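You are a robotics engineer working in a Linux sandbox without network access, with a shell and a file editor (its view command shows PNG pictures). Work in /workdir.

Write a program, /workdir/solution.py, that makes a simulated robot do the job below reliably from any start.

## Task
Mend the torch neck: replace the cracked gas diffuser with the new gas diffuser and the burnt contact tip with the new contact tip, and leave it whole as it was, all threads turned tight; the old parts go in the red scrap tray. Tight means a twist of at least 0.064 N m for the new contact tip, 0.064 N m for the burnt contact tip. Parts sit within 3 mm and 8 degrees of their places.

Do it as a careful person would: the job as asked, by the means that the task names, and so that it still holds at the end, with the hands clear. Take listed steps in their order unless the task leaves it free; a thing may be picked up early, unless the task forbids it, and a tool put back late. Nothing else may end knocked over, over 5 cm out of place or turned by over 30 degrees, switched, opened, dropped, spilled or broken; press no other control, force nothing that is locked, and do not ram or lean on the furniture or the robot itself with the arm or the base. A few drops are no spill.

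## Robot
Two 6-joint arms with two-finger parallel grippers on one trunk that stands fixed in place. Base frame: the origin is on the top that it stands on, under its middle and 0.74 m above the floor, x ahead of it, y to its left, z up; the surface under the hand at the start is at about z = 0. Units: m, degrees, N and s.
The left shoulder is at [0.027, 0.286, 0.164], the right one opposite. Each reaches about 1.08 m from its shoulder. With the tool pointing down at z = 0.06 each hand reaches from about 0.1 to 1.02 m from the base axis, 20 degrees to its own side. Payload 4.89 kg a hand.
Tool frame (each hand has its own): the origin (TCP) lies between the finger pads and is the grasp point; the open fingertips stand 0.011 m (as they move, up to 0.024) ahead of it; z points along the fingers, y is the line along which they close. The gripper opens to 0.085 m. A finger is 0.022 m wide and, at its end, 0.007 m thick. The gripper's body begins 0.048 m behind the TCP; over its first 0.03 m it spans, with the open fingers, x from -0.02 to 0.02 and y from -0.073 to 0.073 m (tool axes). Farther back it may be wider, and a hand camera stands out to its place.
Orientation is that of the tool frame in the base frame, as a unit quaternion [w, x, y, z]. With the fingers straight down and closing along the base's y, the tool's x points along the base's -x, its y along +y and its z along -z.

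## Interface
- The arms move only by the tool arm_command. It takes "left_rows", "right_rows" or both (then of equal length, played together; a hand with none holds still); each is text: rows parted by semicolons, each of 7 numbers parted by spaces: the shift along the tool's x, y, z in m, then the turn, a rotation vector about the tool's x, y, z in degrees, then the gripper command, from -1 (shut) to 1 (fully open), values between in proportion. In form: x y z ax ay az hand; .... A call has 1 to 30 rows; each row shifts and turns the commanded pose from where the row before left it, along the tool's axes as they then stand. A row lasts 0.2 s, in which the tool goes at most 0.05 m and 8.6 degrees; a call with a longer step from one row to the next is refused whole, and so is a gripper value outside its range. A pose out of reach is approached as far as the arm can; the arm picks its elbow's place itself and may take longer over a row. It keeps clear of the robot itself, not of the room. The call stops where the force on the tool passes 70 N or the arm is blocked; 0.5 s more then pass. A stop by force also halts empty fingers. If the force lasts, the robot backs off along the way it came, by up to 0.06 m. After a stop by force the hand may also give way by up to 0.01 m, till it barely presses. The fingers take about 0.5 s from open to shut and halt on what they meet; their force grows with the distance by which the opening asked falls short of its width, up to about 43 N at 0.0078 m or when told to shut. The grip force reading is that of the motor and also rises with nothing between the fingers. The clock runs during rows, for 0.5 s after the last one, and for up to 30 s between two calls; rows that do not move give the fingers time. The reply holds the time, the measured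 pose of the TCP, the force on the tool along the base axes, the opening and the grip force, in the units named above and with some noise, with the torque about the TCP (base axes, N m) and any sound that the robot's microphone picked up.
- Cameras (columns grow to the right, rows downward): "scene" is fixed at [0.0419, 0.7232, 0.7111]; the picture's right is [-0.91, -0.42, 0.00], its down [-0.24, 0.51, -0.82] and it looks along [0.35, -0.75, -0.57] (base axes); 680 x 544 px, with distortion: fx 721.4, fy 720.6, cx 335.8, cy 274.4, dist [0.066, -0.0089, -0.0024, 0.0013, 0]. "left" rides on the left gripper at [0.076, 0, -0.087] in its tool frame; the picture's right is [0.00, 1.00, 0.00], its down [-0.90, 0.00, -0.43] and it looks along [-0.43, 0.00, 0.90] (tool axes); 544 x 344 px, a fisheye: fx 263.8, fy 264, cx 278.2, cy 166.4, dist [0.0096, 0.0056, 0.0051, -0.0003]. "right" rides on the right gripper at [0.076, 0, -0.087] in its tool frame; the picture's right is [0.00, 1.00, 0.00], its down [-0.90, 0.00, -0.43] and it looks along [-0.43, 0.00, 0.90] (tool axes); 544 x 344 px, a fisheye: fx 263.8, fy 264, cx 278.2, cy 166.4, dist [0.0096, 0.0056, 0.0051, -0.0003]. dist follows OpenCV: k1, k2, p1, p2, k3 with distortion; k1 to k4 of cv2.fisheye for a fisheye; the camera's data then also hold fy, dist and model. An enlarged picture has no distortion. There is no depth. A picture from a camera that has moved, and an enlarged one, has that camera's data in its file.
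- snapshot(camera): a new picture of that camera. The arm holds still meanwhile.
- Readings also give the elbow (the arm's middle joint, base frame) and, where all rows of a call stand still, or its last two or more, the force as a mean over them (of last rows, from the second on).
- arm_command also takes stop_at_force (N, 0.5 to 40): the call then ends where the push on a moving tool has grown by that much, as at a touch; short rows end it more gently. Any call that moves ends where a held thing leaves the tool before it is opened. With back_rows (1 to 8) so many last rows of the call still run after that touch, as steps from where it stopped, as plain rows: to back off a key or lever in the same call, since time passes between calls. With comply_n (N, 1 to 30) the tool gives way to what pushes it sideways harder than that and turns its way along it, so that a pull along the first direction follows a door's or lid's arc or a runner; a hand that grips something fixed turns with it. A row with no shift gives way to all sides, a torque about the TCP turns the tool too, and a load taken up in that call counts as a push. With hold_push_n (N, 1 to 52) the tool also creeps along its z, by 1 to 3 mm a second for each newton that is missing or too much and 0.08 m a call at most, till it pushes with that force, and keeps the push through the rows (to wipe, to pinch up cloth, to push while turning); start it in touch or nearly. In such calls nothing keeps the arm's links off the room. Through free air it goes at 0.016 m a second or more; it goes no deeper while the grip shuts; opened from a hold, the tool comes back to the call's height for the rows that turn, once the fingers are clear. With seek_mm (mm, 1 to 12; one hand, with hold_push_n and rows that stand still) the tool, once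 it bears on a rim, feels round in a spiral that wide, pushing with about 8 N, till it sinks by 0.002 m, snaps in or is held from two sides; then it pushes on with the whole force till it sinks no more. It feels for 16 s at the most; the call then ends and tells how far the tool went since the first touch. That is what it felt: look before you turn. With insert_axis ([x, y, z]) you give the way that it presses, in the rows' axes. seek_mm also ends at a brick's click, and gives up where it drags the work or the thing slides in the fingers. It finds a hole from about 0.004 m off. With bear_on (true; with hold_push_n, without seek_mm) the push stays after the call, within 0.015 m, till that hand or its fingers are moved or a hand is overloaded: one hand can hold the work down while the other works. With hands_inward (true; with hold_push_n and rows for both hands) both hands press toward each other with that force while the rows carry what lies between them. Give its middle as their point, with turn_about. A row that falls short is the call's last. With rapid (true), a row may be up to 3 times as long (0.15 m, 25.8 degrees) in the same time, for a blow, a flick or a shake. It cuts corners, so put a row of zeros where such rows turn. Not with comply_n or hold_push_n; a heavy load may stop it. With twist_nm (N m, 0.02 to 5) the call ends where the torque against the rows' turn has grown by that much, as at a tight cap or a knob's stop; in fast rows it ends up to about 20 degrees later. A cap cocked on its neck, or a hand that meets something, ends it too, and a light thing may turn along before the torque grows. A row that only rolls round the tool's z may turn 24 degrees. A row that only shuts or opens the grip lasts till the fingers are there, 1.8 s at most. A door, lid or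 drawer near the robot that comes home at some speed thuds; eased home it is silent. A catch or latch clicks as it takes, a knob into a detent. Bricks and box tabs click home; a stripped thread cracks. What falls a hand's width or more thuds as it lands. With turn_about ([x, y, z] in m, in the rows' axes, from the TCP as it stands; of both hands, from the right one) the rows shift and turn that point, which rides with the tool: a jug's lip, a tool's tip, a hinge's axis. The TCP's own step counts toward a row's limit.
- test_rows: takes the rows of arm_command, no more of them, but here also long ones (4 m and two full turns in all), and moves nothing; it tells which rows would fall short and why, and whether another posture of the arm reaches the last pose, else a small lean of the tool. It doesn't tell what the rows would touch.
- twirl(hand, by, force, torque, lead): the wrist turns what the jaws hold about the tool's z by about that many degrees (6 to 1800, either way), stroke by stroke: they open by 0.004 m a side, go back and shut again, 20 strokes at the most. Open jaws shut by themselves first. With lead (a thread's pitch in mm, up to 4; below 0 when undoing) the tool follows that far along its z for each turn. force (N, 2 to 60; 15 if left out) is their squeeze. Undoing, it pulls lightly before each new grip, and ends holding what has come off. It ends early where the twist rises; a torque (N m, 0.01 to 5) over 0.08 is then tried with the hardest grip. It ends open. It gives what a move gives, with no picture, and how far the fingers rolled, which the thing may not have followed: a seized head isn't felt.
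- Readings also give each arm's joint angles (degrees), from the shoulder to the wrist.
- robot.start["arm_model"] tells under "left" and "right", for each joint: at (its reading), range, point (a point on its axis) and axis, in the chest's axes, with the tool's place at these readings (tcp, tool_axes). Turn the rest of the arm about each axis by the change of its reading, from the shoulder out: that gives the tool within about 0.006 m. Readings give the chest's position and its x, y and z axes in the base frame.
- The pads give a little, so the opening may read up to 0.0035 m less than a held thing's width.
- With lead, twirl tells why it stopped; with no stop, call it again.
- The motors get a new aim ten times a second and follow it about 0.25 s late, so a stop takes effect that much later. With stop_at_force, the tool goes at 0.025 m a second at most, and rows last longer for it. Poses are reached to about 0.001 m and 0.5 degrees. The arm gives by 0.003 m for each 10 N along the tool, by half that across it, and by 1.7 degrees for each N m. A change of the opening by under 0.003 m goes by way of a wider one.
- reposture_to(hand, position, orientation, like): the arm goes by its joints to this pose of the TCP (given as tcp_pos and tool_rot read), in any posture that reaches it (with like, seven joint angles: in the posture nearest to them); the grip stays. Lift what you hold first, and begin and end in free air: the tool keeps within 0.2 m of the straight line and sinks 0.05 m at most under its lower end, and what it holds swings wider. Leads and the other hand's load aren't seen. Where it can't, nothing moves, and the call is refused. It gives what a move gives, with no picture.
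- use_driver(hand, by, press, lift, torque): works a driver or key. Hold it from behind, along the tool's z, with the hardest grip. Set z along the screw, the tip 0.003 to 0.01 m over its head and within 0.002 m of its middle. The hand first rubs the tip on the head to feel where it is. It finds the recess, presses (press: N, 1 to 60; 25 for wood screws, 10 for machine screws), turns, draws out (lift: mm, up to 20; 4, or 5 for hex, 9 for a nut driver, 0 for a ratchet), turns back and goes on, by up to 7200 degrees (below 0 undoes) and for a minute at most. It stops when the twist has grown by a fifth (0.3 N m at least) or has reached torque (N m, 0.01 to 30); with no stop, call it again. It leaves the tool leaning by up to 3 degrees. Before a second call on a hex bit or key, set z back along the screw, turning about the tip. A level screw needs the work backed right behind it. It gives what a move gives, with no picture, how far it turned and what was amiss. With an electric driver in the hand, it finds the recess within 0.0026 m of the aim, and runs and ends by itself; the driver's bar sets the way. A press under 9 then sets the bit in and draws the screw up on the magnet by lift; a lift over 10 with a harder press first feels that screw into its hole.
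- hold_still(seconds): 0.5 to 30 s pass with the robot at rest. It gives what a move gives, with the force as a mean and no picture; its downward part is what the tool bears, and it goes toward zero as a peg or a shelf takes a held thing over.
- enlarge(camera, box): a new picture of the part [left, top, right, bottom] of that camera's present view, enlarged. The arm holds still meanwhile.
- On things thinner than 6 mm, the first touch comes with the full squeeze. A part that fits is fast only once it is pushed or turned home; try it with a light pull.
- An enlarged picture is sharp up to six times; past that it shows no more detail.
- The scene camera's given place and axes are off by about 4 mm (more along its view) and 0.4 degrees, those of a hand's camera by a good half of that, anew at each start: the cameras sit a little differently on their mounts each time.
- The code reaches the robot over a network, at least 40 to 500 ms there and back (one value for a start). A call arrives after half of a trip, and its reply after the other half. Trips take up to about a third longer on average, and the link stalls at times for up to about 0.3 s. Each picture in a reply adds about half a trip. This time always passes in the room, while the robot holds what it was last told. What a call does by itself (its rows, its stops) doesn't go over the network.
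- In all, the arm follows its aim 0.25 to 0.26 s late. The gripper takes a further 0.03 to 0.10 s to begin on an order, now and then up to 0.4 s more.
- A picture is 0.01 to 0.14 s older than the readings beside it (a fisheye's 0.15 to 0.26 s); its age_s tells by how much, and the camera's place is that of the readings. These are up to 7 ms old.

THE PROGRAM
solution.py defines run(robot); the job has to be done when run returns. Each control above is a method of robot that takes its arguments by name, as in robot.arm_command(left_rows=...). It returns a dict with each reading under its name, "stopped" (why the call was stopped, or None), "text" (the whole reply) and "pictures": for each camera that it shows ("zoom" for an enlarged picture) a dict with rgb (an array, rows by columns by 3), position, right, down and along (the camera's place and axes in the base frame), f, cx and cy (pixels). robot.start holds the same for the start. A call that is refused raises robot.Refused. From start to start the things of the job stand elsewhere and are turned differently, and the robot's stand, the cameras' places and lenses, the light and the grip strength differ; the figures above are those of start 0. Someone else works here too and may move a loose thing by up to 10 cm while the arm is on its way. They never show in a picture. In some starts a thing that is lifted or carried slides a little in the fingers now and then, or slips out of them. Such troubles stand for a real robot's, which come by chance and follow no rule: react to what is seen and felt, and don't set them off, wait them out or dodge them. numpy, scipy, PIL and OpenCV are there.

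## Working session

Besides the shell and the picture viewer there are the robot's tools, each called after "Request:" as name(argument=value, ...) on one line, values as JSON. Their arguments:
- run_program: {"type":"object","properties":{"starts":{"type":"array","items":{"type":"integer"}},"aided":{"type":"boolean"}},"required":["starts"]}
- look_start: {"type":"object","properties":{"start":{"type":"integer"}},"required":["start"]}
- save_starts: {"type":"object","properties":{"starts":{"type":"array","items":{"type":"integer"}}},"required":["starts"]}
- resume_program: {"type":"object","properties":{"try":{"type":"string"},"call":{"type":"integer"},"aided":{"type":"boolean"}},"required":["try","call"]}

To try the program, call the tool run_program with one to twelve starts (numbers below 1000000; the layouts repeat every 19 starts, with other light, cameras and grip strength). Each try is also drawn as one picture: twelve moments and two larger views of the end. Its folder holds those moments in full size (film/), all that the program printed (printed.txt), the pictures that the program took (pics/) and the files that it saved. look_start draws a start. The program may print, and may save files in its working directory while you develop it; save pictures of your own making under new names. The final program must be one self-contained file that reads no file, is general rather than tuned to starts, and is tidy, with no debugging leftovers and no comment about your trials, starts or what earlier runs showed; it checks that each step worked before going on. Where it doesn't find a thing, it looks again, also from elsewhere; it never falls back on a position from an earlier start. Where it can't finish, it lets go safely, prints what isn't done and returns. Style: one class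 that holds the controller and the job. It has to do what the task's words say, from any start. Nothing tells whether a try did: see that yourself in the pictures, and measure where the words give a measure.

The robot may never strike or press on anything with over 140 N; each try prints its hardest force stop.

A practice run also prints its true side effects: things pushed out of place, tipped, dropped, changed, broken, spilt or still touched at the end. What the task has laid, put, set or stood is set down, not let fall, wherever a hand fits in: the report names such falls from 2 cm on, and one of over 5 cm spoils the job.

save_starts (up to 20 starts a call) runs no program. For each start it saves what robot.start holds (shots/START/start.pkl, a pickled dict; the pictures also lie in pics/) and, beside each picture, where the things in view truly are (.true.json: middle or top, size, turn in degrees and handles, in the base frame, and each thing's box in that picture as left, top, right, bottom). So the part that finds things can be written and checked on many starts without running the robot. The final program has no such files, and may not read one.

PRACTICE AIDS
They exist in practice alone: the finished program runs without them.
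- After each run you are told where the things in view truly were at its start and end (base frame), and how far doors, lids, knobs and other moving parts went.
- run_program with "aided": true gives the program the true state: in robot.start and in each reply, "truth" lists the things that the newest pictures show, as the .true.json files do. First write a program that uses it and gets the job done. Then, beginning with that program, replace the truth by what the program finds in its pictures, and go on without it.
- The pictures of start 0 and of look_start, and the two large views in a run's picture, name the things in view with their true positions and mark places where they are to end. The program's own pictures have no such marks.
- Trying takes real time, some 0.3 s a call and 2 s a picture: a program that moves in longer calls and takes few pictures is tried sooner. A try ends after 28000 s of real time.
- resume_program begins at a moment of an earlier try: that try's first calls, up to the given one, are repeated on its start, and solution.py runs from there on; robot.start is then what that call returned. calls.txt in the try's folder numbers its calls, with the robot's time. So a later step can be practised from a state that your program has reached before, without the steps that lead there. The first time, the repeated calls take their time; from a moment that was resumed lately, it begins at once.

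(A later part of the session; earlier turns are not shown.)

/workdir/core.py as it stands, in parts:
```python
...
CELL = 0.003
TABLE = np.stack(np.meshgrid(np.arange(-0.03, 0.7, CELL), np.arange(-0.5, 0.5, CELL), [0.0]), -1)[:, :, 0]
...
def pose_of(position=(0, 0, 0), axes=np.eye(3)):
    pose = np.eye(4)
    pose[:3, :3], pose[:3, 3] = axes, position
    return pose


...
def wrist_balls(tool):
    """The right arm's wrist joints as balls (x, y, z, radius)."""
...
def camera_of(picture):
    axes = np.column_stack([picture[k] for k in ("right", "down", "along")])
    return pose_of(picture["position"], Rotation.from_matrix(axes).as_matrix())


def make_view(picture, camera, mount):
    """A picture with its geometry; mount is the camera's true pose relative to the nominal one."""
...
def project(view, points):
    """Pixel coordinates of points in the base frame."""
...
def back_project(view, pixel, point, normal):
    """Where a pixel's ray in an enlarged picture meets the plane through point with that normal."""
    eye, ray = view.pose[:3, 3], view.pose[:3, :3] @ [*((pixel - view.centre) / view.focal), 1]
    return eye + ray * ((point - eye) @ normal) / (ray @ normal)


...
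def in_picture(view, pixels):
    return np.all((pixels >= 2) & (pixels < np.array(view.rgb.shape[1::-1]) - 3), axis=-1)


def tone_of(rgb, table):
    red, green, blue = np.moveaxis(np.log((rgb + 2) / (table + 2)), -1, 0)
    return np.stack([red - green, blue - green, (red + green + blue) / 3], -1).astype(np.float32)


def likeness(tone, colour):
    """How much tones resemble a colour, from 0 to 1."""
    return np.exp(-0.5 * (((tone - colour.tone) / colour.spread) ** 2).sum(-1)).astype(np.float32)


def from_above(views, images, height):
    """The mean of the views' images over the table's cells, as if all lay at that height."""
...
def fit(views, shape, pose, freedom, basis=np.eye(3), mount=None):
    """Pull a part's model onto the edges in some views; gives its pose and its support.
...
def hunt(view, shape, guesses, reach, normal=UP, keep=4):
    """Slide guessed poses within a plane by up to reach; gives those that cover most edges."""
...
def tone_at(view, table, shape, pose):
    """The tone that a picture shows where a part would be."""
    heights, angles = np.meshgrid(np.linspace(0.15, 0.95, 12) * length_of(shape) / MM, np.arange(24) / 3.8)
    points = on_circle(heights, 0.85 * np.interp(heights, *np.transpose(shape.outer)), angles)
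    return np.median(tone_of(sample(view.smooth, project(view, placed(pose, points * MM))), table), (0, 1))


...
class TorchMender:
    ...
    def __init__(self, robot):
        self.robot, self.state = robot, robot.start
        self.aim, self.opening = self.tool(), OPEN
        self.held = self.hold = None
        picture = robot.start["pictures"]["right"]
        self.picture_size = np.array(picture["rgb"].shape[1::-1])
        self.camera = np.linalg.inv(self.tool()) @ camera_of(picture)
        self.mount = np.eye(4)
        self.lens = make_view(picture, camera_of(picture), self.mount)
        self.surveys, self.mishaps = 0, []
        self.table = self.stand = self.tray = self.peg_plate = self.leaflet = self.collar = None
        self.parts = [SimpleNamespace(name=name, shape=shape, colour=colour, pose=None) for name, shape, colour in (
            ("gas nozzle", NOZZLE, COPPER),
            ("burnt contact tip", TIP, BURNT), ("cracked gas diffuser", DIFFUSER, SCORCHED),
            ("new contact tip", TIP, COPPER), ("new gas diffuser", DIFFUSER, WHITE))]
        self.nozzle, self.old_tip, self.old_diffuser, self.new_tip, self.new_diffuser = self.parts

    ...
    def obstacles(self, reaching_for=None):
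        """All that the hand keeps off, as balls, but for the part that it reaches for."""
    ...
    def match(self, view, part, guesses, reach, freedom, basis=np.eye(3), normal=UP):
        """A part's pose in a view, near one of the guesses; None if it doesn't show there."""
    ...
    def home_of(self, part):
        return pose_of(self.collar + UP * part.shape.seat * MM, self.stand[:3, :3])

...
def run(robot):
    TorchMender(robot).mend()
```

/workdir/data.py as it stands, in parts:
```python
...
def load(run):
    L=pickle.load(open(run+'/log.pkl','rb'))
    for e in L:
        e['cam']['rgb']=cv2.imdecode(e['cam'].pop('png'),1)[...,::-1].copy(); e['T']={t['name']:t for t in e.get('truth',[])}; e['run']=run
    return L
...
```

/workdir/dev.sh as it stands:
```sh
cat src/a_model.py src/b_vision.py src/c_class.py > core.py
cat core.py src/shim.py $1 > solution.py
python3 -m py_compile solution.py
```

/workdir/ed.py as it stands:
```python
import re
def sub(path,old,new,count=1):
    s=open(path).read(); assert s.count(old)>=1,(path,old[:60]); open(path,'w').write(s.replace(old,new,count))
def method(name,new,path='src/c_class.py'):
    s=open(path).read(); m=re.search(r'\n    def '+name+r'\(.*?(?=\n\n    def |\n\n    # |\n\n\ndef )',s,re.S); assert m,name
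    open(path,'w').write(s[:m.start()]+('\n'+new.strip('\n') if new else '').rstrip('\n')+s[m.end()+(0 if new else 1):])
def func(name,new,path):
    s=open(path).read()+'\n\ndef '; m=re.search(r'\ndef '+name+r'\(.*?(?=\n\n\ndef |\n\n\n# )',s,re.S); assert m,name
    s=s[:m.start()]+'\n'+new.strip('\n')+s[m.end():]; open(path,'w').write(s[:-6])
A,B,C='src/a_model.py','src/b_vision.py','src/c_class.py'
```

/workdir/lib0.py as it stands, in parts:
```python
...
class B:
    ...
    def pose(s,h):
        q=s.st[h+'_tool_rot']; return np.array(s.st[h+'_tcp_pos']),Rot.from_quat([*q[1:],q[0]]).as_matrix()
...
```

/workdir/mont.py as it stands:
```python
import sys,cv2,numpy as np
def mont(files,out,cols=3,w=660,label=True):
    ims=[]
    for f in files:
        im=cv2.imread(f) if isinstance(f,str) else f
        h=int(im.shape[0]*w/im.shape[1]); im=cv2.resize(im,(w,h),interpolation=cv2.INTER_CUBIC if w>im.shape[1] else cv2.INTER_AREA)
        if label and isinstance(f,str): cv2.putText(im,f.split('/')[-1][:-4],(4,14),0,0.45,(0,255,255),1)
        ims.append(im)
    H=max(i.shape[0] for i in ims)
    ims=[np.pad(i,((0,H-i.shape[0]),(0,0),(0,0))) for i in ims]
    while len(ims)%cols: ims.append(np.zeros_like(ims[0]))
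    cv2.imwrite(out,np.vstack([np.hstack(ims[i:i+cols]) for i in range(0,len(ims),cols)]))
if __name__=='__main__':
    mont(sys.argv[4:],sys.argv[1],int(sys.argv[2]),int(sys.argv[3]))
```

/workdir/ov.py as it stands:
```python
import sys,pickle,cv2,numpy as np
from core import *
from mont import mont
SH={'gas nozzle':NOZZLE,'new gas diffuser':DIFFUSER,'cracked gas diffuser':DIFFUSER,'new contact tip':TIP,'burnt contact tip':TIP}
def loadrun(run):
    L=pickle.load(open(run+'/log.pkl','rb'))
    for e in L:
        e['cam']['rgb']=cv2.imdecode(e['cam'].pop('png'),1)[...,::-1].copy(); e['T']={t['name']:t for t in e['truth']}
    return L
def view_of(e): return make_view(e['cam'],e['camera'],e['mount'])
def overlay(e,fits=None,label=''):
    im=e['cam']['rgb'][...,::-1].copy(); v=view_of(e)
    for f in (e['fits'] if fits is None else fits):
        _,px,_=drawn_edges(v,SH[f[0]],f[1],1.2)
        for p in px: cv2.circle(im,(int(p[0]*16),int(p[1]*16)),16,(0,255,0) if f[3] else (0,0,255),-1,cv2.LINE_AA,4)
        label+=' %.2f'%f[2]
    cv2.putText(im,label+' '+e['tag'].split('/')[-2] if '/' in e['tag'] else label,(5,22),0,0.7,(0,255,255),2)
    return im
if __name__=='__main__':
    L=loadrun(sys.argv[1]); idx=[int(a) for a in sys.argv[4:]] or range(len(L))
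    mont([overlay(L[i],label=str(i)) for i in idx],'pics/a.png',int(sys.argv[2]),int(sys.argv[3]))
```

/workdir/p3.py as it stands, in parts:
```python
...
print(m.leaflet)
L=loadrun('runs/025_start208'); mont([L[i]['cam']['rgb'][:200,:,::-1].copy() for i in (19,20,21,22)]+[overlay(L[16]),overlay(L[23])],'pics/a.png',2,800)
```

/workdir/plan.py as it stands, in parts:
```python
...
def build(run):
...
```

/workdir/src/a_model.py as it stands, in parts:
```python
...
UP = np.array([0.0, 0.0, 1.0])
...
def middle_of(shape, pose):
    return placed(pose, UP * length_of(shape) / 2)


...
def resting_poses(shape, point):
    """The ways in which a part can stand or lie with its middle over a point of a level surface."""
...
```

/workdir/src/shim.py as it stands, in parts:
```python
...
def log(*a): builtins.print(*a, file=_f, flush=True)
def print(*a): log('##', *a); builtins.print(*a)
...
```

View /workdir/pics/a.png

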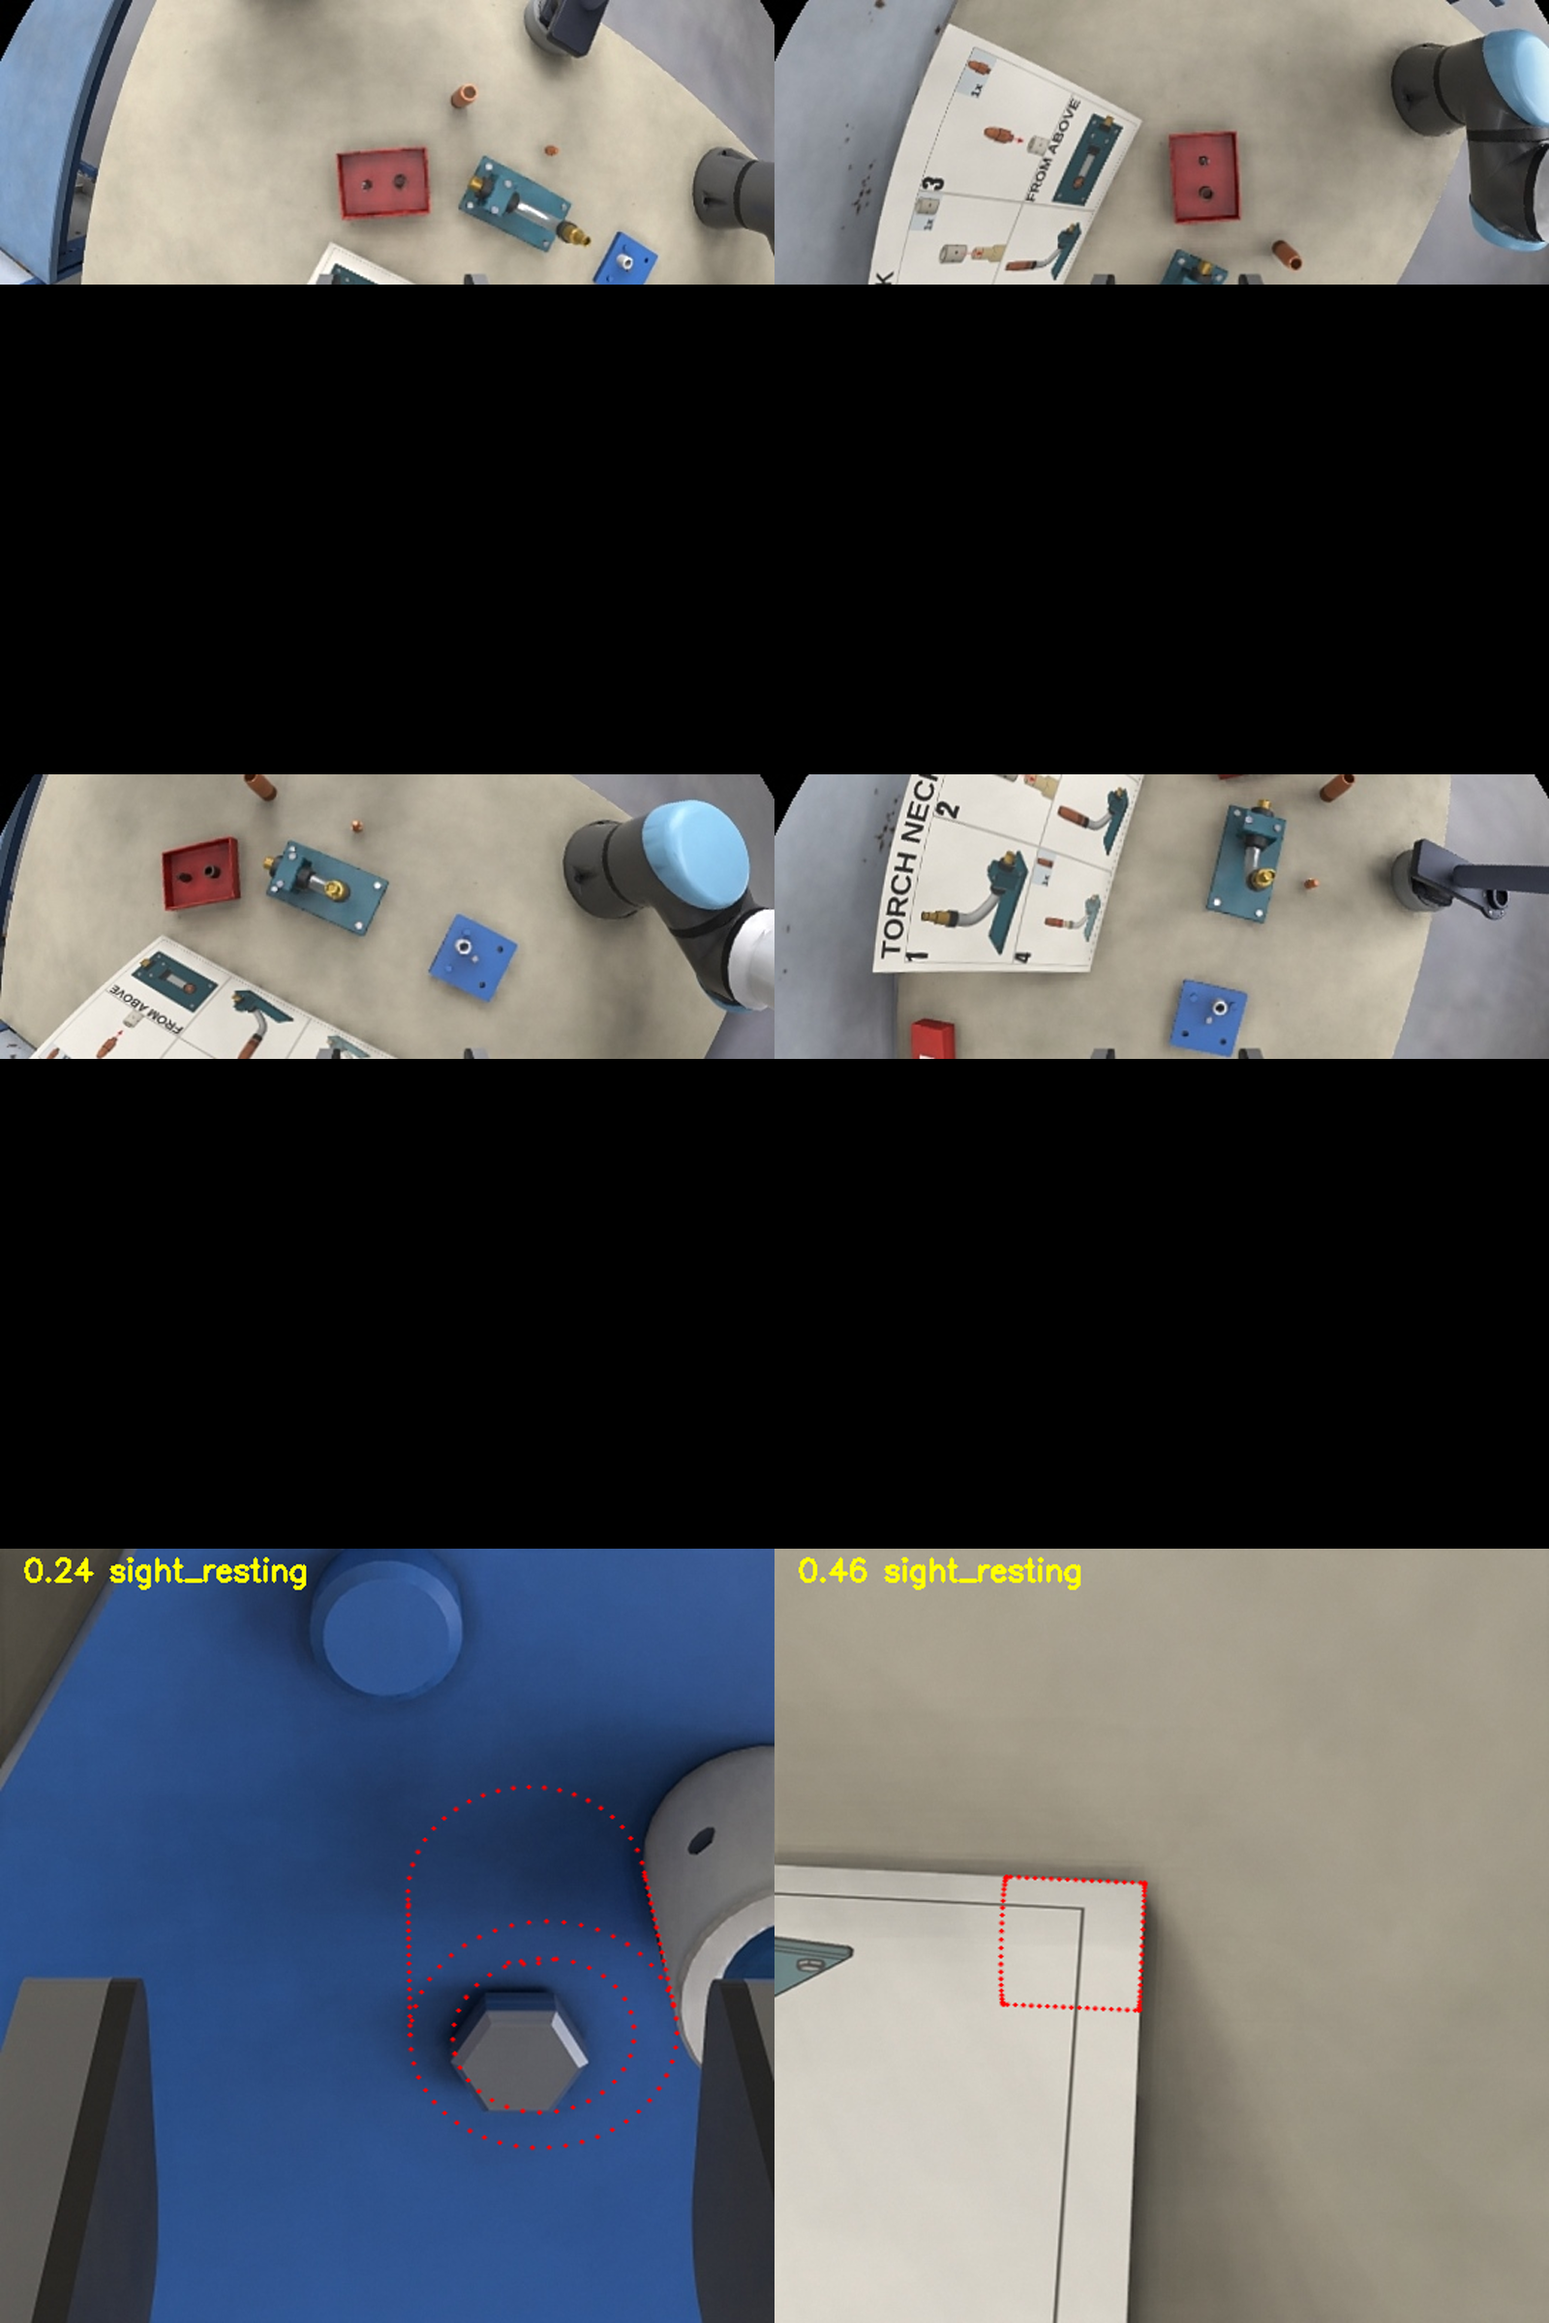

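```bash
cd /workdir && cat > ev2.py <<'E'
import glob,time
from ov import *
from multiprocessing import Pool
def one(run):
    L=loadrun(run); out=[]
    for e in L:
        if 'find_torch' not in e['tag']: continue
        e['mount']=L[-1]['mount']; v=view_of(e)
        c=back_project(v,np.array([272,272.]),np.zeros(3),UP)
        for name in ('new contact tip','new gas diffuser'):
            t=e['T'].get(name); sh=SH[name]
            vis=t is not None and in_picture(v,project(v,np.array(t['centre']))+np.array([[-25,-25],[25,25]])).all()
            t0=time.time(); fs=[fit([v],sh,q,(3,3,0.1,.001,.001,8)) for q in hunt(v,sh,resting_poses(sh,c),0.13)]
            b=max(fs,key=lambda f:f.support)
            out.append('%s %s vis %d sup %s err %s tone %s %.1fs'%(run[5:],name[4:],vis,[round(float(f.support),2) for f in fs],np.round((middle_of(sh,b.pose)-t['centre'])*1e3) if t else None,tone_at(v,e['table'],sh,b.pose).round(2),time.time()-t0))
        break
    return out
if __name__=='__main__':
    for o in Pool(2).map(one,sorted(glob.glob('runs/025_*'))): print('\n'.join(o))
E
python3 ev2.py
```

```text
025_start192 contact tip vis 0 sup [0.48, 0.46, 0.36, 0.36] err [135. -54.  -1.] tone [-0.11  0.09 -0.26] 2.4s
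025_start192 gas diffuser vis 1 sup [0.27, 0.51, 0.37, 0.5] err [  16. -106.   -2.] tone [-0.08  0.09 -0.24] 0.7s
025_start196 contact tip vis 0 sup [0.43, 0.29, 0.35, 0.37] err [152.  16.  -1.] tone [-0.08  0.08 -0.13] 2.6s
025_start196 gas diffuser vis 0 sup [0.53, 0.49, 0.42, 0.52] err [ -67. -228.   -2.] tone [-0.08  0.09 -0.08] 0.8s
025_start197 contact tip vis 1 sup [0.43, 0.35, 0.41, 0.3] err [-66. -25.  -1.] tone [-0.08  0.08 -0.09] 2.2s
025_start197 gas diffuser vis 0 sup [0.56, 0.46, 0.43, 0.55] err [  71. -175.   -2.] tone [-0.08  0.08 -0.03] 0.7s
025_start198 contact tip vis 1 sup [0.31, 0.46, 0.4, 0.38] err [   2. -108.   -1.] tone [-0.08  0.11 -0.35] 2.5s
025_start198 gas diffuser vis 0 sup [0.51, 0.51, 0.31, 0.35] err [  13. -188.  -14.] tone [-0.07  0.11 -0.32] 0.8s
025_start199 contact tip vis 0 sup [0.5, 0.5, 0.51, 0.4] err [-26.  48.  -1.] tone [-0.02  0.02 -0.7 ] 2.4s
025_start199 gas diffuser vis 1 sup [0.52, 0.24, 0.53, 0.52] err [-90. -65.  -2.] tone [-0.08  0.12 -0.22] 0.8s
025_start200 contact tip vis 0 sup [0.47, 0.46, 0.34, 0.37] err [ 188. -234.   -1.] tone [-0.07  0.11 -0.3 ] 2.7s
025_start200 gas diffuser vis 1 sup [0.62, 0.6, 0.51, 0.3] err [-0.  0.  0.] tone [-0.02  0.04  0.14] 0.8s
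025_start201 contact tip vis 0 sup [0.49, 0.48, 0.38, 0.38] err [ -31. -369.   -1.] tone [-0.09  0.11 -0.25] 2.3s
025_start201 gas diffuser vis 0 sup [0.25, 0.49, 0.31, 0.4] err [ 217. -181.   -1.] tone [-0.02  0.03  0.08] 0.7s
025_start202 contact tip vis 1 sup [0.5, 0.37, 0.34, 0.3] err [ 77. -32.  -1.] tone [-0.09  0.09 -0.2 ] 2.4s
025_start202 gas diffuser vis 0 sup [0.27, 0.53, 0.42, 0.42] err [ -83. -163.   -2.] tone [-0.08  0.08 -0.14] 0.8s
025_start203 contact tip vis 0 sup [0.46, 0.39, 0.38, 0.41] err [ -20. -149.   -1.] tone [-0.08  0.09 -0.15] 2.7s
025_start203 gas diffuser vis 0 sup [0.53, 0.55, 0.33, 0.3] err [ -70. -218.   -2.] tone [-0.08  0.09 -0.1 ] 0.8s
025_start205 contact tip vis 1 sup [0.39, 0.35, 0.36, 0.39] err [ -78. -112.  -12.] tone [-0.11  0.08 -0.1 ] 2.2s
025_start205 gas diffuser vis 0 sup [0.55, 0.45, 0.39, 0.43] err [  16. -219.  -14.] tone [-0.09  0.08 -0.09] 0.7s
025_start206 contact tip vis 1 sup [0.46, 0.45, 0.38, 0.4] err [112. -13.  -1.] tone [-0.09  0.09 -0.22] 2.6s
025_start206 gas diffuser vis 0 sup [0.47, 0.55, 0.33, 0.45] err [ -49. -299.   -1.] tone [-0.07  0.09 -0.19] 0.8s
025_start208 contact tip vis 1 sup [0.49, 0.32, 0.31, 0.39] err [ 97. -10.  -1.] tone [-0.08  0.1  -0.2 ] 2.3s
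025_start208 gas diffuser vis 0 sup [0.5, 0.53, 0.42, 0.43] err [ -22. -222.  -14.] tone [-0.07  0.1  -0.17] 0.7s
```

```bash
cd /workdir && cat > e4.py <<'E'
from ed import *
func('likely_spots','''
def unmasked(view, solids):
    """A picture of ones, with zeros where balls (x, y, z, radius) are in front."""
    mask = np.ones(view.rgb.shape[:2], np.float32)
    radii = 1.4 * view.focal[0] * solids[:, 3] / np.linalg.norm(solids[:, :3] - view.pose[:3, 3], axis=1)
    for pixel, radius in zip(np.rint(project(view, solids[:, :3])).astype(int), np.rint(radii).astype(int)):
        if radius > 1:
            cv2.circle(mask, pixel.tolist(), int(radius), 0, -1)
    return mask


def likely_spots(views, table, part, solids, count):
    """Points over the table where the views show a patch of a part's size and hue, best first."""
    size, images, masks = part.shape.width * 0.4, [], [unmasked(view, solids) for view in views]
    for view, mask in zip(views, masks):
        ground = cv2.medianBlur(view.rgb.astype(np.uint8), 2 * int(1.6 * size) + 1).astype(np.float32)
        contrast = np.abs(np.log((view.rgb + 10) / (ground + 10))).max(2)
        tones = [tone_of(np.maximum(view.rgb + k * (view.rgb - ground), 0), table) for k in (0, 0.3, 0.7)]
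        hue = np.max([likeness(tone * [1, 1, 0] + UP * part.colour.tone, part.colour) for tone in tones], 0)
        patch = hue * np.clip(contrast / 0.15 - 0.3, 0, 1) * mask
        near, far = (cv2.GaussianBlur(patch, (0, 0), k * size) for k in (0.4, 1.0))
        images.append(np.sqrt(np.maximum(near - far, 0)) * mask)
    plan = from_above(views, images, 0.018) / np.maximum(from_above(views, masks, 0.018), 0.6)
    if part.last_seen is not None:
        plan *= 1 + 0.5 * np.exp(-(np.linalg.norm((TABLE - part.last_seen)[..., :2], axis=2) / 0.15) ** 2)
    rows, columns = np.nonzero((plan == cv2.dilate(plan, np.ones((13, 13)))) & (plan > 0.2))
    best = np.argsort(-plan[rows, columns])[:count]
    LASTPLAN[:] = [plan]
    return list(TABLE[rows[best], columns[best]])
LASTPLAN=[]
''',B)
E
python3 e4.py; sed -i 's/colour=colour, pose=None)/colour=colour, pose=None, last_seen=None)/' src/c_class.py; sh dev.sh; cat > ev3.py <<'E'
import glob,time,sys
from plan import *
import core
from multiprocessing import Pool
def one(run):
    try: m=build(run)
    except Exception as ex: return []
    L=loadrun(run); out=[]
    idx=[i for i,e in enumerate(L) if e['tag'].endswith('survey/picture')]
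    for k in range(0,len(idx)-3,4):
        es=[L[i] for i in idx[k:k+4]]; T={}
        for e in es: e['mount']=L[-1]['mount']; T.update(e['T'])
        views=[view_of(e) for e in es]; table=L[-1]['table']; line='%s %d'%(run[5:],idx[k])
        for p in m.parts:
            t=T.get(p.name); p.pose=None
            if t and t['centre'][2]>0.1: p.pose=m.home_of(p)
        for p in m.parts:
            t=T.get(p.name)
            if not t or t['centre'][2]>0.1 or t['centre'][2]<0: continue
            sp=likely_spots(views,table,p,m.obstacles(),8); plan=core.LASTPLAN[0]
            val=lambda s: plan[int(round((s[1]+0.5)/CELL)),int(round((s[0]+0.03)/CELL))]
            d=[np.linalg.norm((s-t['centre'])[:2]) for s in sp]
            r=next((j for j,x in enumerate(d) if x<0.022),None)
            f=next((val(s) for s,x in zip(sp,d) if x>=0.022),0)
            line+=' | %s %s %s f%.2f'%(p.name[:3]+p.name[-3:],r,'%.2f %.0fmm'%(val(sp[r]),d[r]*1e3) if r is not None else '',f)
        out.append(line)
    return out
if __name__=='__main__':
    for o in Pool(2).map(one,sorted(sum((glob.glob('runs/%s*'%a) for a in sys.argv[1:]),[]))):
        if o: print('\n'.join(o))
E
python3 ev3.py 025 024_start19[345] 024_start204 023_start19[01]
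```

```text
023_start190 0 | newtip 0 0.70 0mm f0.00 | newser 0 0.62 1mm f0.59
023_start191 0 | newtip 0 0.66 2mm f0.23 | newser 0 0.62 3mm f0.53
024_start193 0 | newtip 0 0.66 0mm f0.60 | newser 4 0.59 4mm f0.66
024_start194 0 | newtip 0 0.64 2mm f0.49 | newser 0 0.64 1mm f0.51
024_start195 0 | newtip 0 0.69 1mm f0.25 | newser 0 0.60 1mm f0.55
024_start204 0 | newtip 0 0.71 1mm f0.00 | newser 0 0.64 4mm f0.56
025_start192 0 | newtip 0 0.67 1mm f0.20 | newser 0 0.65 2mm f0.61
025_start196 0 | newtip 0 0.71 3mm f0.30 | newser 0 0.61 6mm f0.50
025_start197 0 | newtip 0 0.68 2mm f0.26 | newser 1 0.61 2mm f0.64
025_start198 0 | newtip 0 0.59 1mm f0.23 | newser 0 0.57 0mm f0.53
025_start199 0 | newtip 0 0.69 1mm f0.00 | newser 0 0.67 1mm f0.54
025_start200 0 | newtip 0 0.68 1mm f0.00 | newser 0 0.69 1mm f0.53
025_start201 0 | newtip 0 0.69 2mm f0.48 | newser 0 0.65 2mm f0.60
025_start202 0 | newtip 0 0.70 1mm f0.00 | newser 0 0.58 3mm f0.55
025_start203 0 | newtip 0 0.65 2mm f0.26 | newser 0 0.60 7mm f0.46
025_start205 0 | newtip 0 0.60 3mm f0.30 | newser 0 0.64 3mm f0.60
025_start206 0 | newtip 0 0.68 4mm f0.00 | newser 0 0.56 4mm f0.51
025_start208 0 | newtip 0 0.63 1mm f0.24 | newser 0 0.63 5mm f0.50
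025_start208 19 | gaszle 0 0.65 4mm f0.51 | burtip 1 0.43 2mm f0.56 | craser None  f0.47 | newtip 0 0.66 1mm f0.53 | newser 0 0.61 4mm f0.55
025_start208 29 | gaszle 0 0.67 4mm f0.44 | burtip 3 0.45 2mm f0.58 | craser 5 0.41 2mm f0.54 | newtip 1 0.58 1mm f0.60 | newser 0 0.60 4mm f0.50
```

```bash
cd /workdir && cat > p4.py <<'E'
from plan import *
import core
ims=[]
for run,k,pi in (('runs/024_start193',0,4),('runs/025_start197',0,4),('runs/025_start192',0,4),('runs/025_start208',19,2)):
    m=build(run); L=loadrun(run); es=L[k:k+4]
    for e in es: e['mount']=L[-1]['mount']
    views=[view_of(e) for e in es]
    for p in m.parts: p.pose=None
    if k==0: m.nozzle.pose=m.home_of(m.nozzle)
    sp=likely_spots(views,L[-1]['table'],m.parts[pi],m.obstacles(),8); plan=core.LASTPLAN[0]
    bg=np.dstack([from_above(views,[v.rgb[...,c].copy() for v in views],0.0) for c in (2,1,0)]).astype(np.uint8)
    bg[...,1]=np.maximum(bg[...,1]*0.6,np.clip((plan-0.25)*700,0,255)); bg[...,0]//=2; bg[...,2]//=2
    bg=cv2.resize(bg,None,fx=2,fy=2)
    for j,s in enumerate(sp): cv2.putText(bg,str(j),(int((s[0]+0.03)/CELL*2)+6,int((s[1]+0.5)/CELL*2)),0,0.6,(0,255,255),2)
    ims.append(bg)
cv2.imwrite('pics/a.png',cv2.resize(np.hstack(ims),None,fx=0.7,fy=0.7,interpolation=cv2.INTER_AREA))
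E
python3 p4.py
```

```text
(no output)
```

View /workdir/pics/a.png

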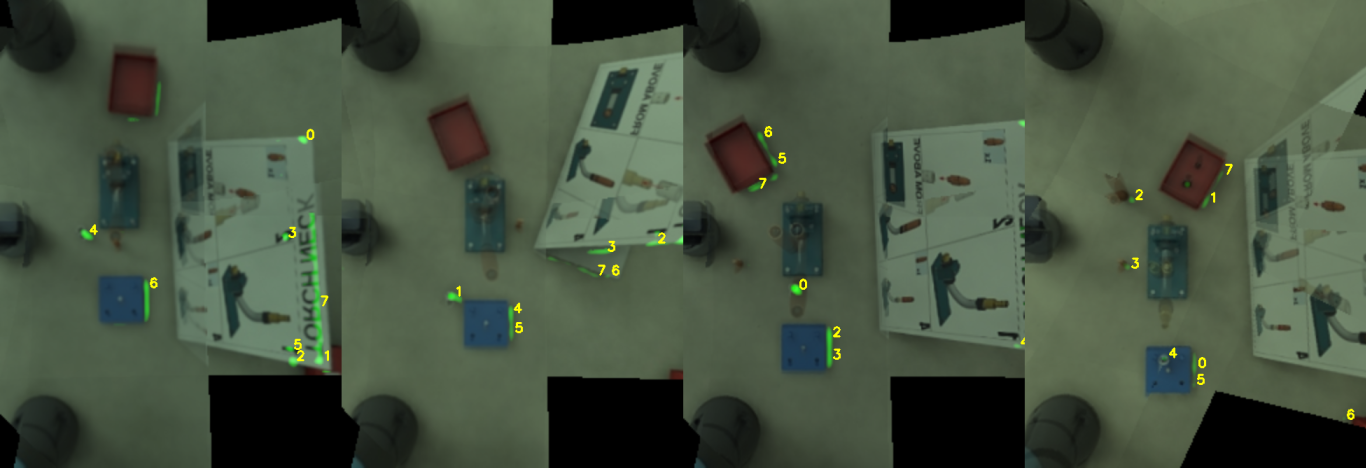

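```bash
cd /workdir && cat > e5.py <<'E'
from ed import *
sub(B,'''        patch = hue * np.clip(contrast / 0.15 - 0.3, 0, 1) * mask
        near, far = (cv2.GaussianBlur(patch, (0, 0), k * size) for k in (0.4, 1.0))
        images.append(np.sqrt(np.maximum(near - far, 0)) * mask)
''','''        patch = cv2.GaussianBlur(hue * np.clip(contrast / 0.15 - 0.3, 0, 1) * mask, (0, 0), 0.5 * size)
        (yy, xy), (_, xx) = (np.gradient(slope) for slope in np.gradient(patch))
        flattest_bend = -(xx + yy) / 2 - np.hypot((xx - yy) / 2, xy)
        images.append(size * np.sqrt(np.maximum(flattest_bend, 0)) * mask)
''')
sub(B,'''    if part.last_seen is not None:
        plan *= 1 + 0.5 * np.exp(-(np.linalg.norm((TABLE - part.last_seen)[..., :2], axis=2) / 0.15) ** 2)
''','''    plan *= 1 + np.exp(-(np.linalg.norm((TABLE - expected)[..., :2], axis=2) / 0.25) ** 2)
''')
sub(B,'def likely_spots(views, table, part, solids, count):','def likely_spots(views, table, part, solids, expected, count):')
sub(B,'''"""Points over the table where the views show a patch of a part's size and hue, best first."""''','''"""Points over the table where the views show a round patch of a part's size and hue, best first."""''')
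sub(C,', last_seen=None)',')')
E
python3 e5.py; sh dev.sh; sed -i 's/m.obstacles(),8)/m.obstacles(),m.collar,8)/' ev3.py p4.py;  python3 ev3.py 025 024_start19[345] 024_start204 023_start19[01]
```

```text
023_start190 0 | newtip 0 1.84 0mm f0.31 | newser 0 1.53 3mm f0.99
023_start191 0 | newtip 0 1.20 2mm f0.45 | newser 0 1.58 3mm f0.85
024_start193 0 | newtip 0 1.82 0mm f0.99 | newser 0 1.30 1mm f1.05
024_start194 0 | newtip 0 1.58 2mm f0.72 | newser 0 1.88 2mm f1.08
024_start195 0 | newtip 0 1.53 1mm f0.34 | newser 0 1.32 3mm f0.83
024_start204 0 | newtip 0 1.33 1mm f0.28 | newser 0 1.48 3mm f0.93
025_start192 0 | newtip 0 1.58 3mm f0.28 | newser 0 1.69 3mm f0.92
025_start196 0 | newtip 0 1.57 3mm f0.37 | newser 0 1.12 4mm f0.83
025_start197 0 | newtip 0 1.85 1mm f0.33 | newser 0 1.36 4mm f0.91
025_start198 0 | newtip 0 1.62 2mm f0.42 | newser 0 1.35 0mm f0.92
025_start199 0 | newtip 0 1.75 1mm f0.27 | newser 0 1.79 2mm f0.95
025_start200 0 | newtip 0 1.04 4mm f0.36 | newser 0 1.72 1mm f0.91
025_start201 0 | newtip 0 1.11 1mm f0.85 | newser 0 1.47 2mm f0.95
025_start202 0 | newtip 0 1.89 1mm f0.24 | newser 0 1.34 0mm f0.97
025_start203 0 | newtip 0 1.67 1mm f0.46 | newser 0 1.05 7mm f0.73
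025_start205 0 | newtip 0 1.53 3mm f0.42 | newser 0 1.50 3mm f0.86
025_start206 0 | newtip 0 1.70 4mm f0.20 | newser 1 0.95 4mm f1.18
025_start208 0 | newtip 0 1.67 1mm f0.49 | newser 0 1.52 2mm f0.89
025_start208 19 | gaszle 1 1.12 1mm f1.55 | burtip 3 0.74 2mm f1.07 | craser 3 0.88 3mm f1.10 | newtip 0 1.75 1mm f0.82 | newser 0 1.51 1mm f1.02
025_start208 29 | gaszle 1 1.24 2mm f1.35 | burtip 3 0.83 2mm f1.09 | craser 3 0.93 2mm f1.38 | newtip 0 1.53 1mm f1.04 | newser 0 1.45 4mm f1.06
```

```bash
cd /workdir && cat > wr.py <<'E'
import pickle,cv2,numpy as np
from mont import mont
from core import *
ims=[]
for i in range(19):
  for cam in ('scene','left'):
    s=pickle.load(open(f'shots/{i}/start.pkl','rb')); p=s['pictures'][cam]
    w,x,y,z=s['right_tool_rot']; tool=pose_of(s['right_tcp_pos'],Rotation.from_quat([x,y,z,w]).as_matrix())
    v=make_view(p,camera_of(p),np.eye(4)); b=wrist_balls(tool); px=project(v,b[:,:3])
    im=p['rgb'][...,::-1].copy()
    if (px[:,1]>10).all() and (px[:,0]>0).all() and (px[:,0]<im.shape[1]).all():
        for q,c in zip(px,b): cv2.circle(im,tuple(int(a) for a in q),int(v.focal[0]*c[3]/np.linalg.norm(c[:3]-v.pose[:3,3])),(0,255,0),1)
        ims.append(im); print(i,cam)
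if ims: mont(ims[:3],'pics/a.png',3,500)
E
python3 wr.py; ls runs/025_start205/film
```

```text
15 scene
00_0s.png
01_19s.png
02_31s.png
03_49s.png
04_70s.png
05_82s.png
06_198s.png
07_224s.png
08_267s.png
09_313s.png
10_415s.png
11_473s.png
```

```bash
cd /workdir && python3 - <<'E'
import cv2,numpy as np,pickle
from core import *
s=pickle.load(open('shots/15/start.pkl','rb')); p=s['pictures']['scene']
v=make_view(p,camera_of(p),np.eye(4))
ims=[]
import re
L=[l for l in open('runs/025_start205/out.txt') if re.match(r'\d+ \d+ ',l)]
for f in ('04_70s','06_198s','09_313s'):
    im=cv2.imread(f'runs/025_start205/film/{f}.png'); ims.append(im); print(im.shape)
    t=int(f[3:-1]); print([l[:90] for l in L if abs(int(l.split()[1])-t)<=1])
for a in s['arm_model']['right']['joints'] if isinstance(s['arm_model']['right'],dict) and 'joints' in s['arm_model']['right'] else [s['arm_model']['right']]: print(a)
cv2.imwrite('pics/a.png',np.hstack([i[:, 100:560] for i in ims]))
E
```

```text
(400, 640, 3)
['54 70 take/take_off/press [224.9 0.9 254.4] h-30 l0 F [-0.5 -0.9 -0.7] Tz 0.01 w 24.7 foot']
(400, 640, 3)
['74 198 take/take_off/twirl [224.4 -0.2 195.5] h199 l1 F [0.0 -0.9 -0.6] Tz -0.02 w 14.5  i', '75 199 take_off/grip/set_fingers [224.4 -0.2 195.5] h199 l1 F [0.7 0.3 -0.7] Tz 0.01 w 14.']
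(400, 640, 3)
['158 313 fit_tip/start_thread [226.5 -0.8 188.2] h-29 l0 F [-4.7 -10.1 4.2] Tz 0.08 w 12.8 ']
{'at': [10.73, 1.16, 0.0, 84.84, 86.01, 90.0, 10.74], 'range': [[-170.0, 170.0], [-95.0, 112.0], [0.0, 0.0], [2.0, 164.0], [-66.0, 273.0], [-170.0, 170.0], [-175.0, 175.0]], 'point': [[0.06, -0.42, 0.0], [0.0343, -0.2844, 0.0], [0.0343, -0.2844, 0.0], [0.0671, -0.4115, 0.4249], [0.4514, -0.3387, 0.4523], [0.4277, -0.2139, 0.4523], [0.526, -0.1953, 0.3523]], 'axis': [[0.0, 0.0, 1.0], [-0.1862, 0.9825, 0.0], [0.0, 0.0, 0.0], [-0.1862, 0.9825, 0.0], [0.1862, -0.9825, 0.0], [-0.9825, -0.1862, -0.0002], [0.0001, 0.0001, -1.0]], 'slides': [False, False, False, False, False, False, False], 'tcp': [0.526, -0.1953, 0.2103], 'tool_axes': [[-1.0, 0.0001, -0.0001], [0.0001, 1.0, 0.0001], [0.0001, 0.0001, -1.0]]}
```

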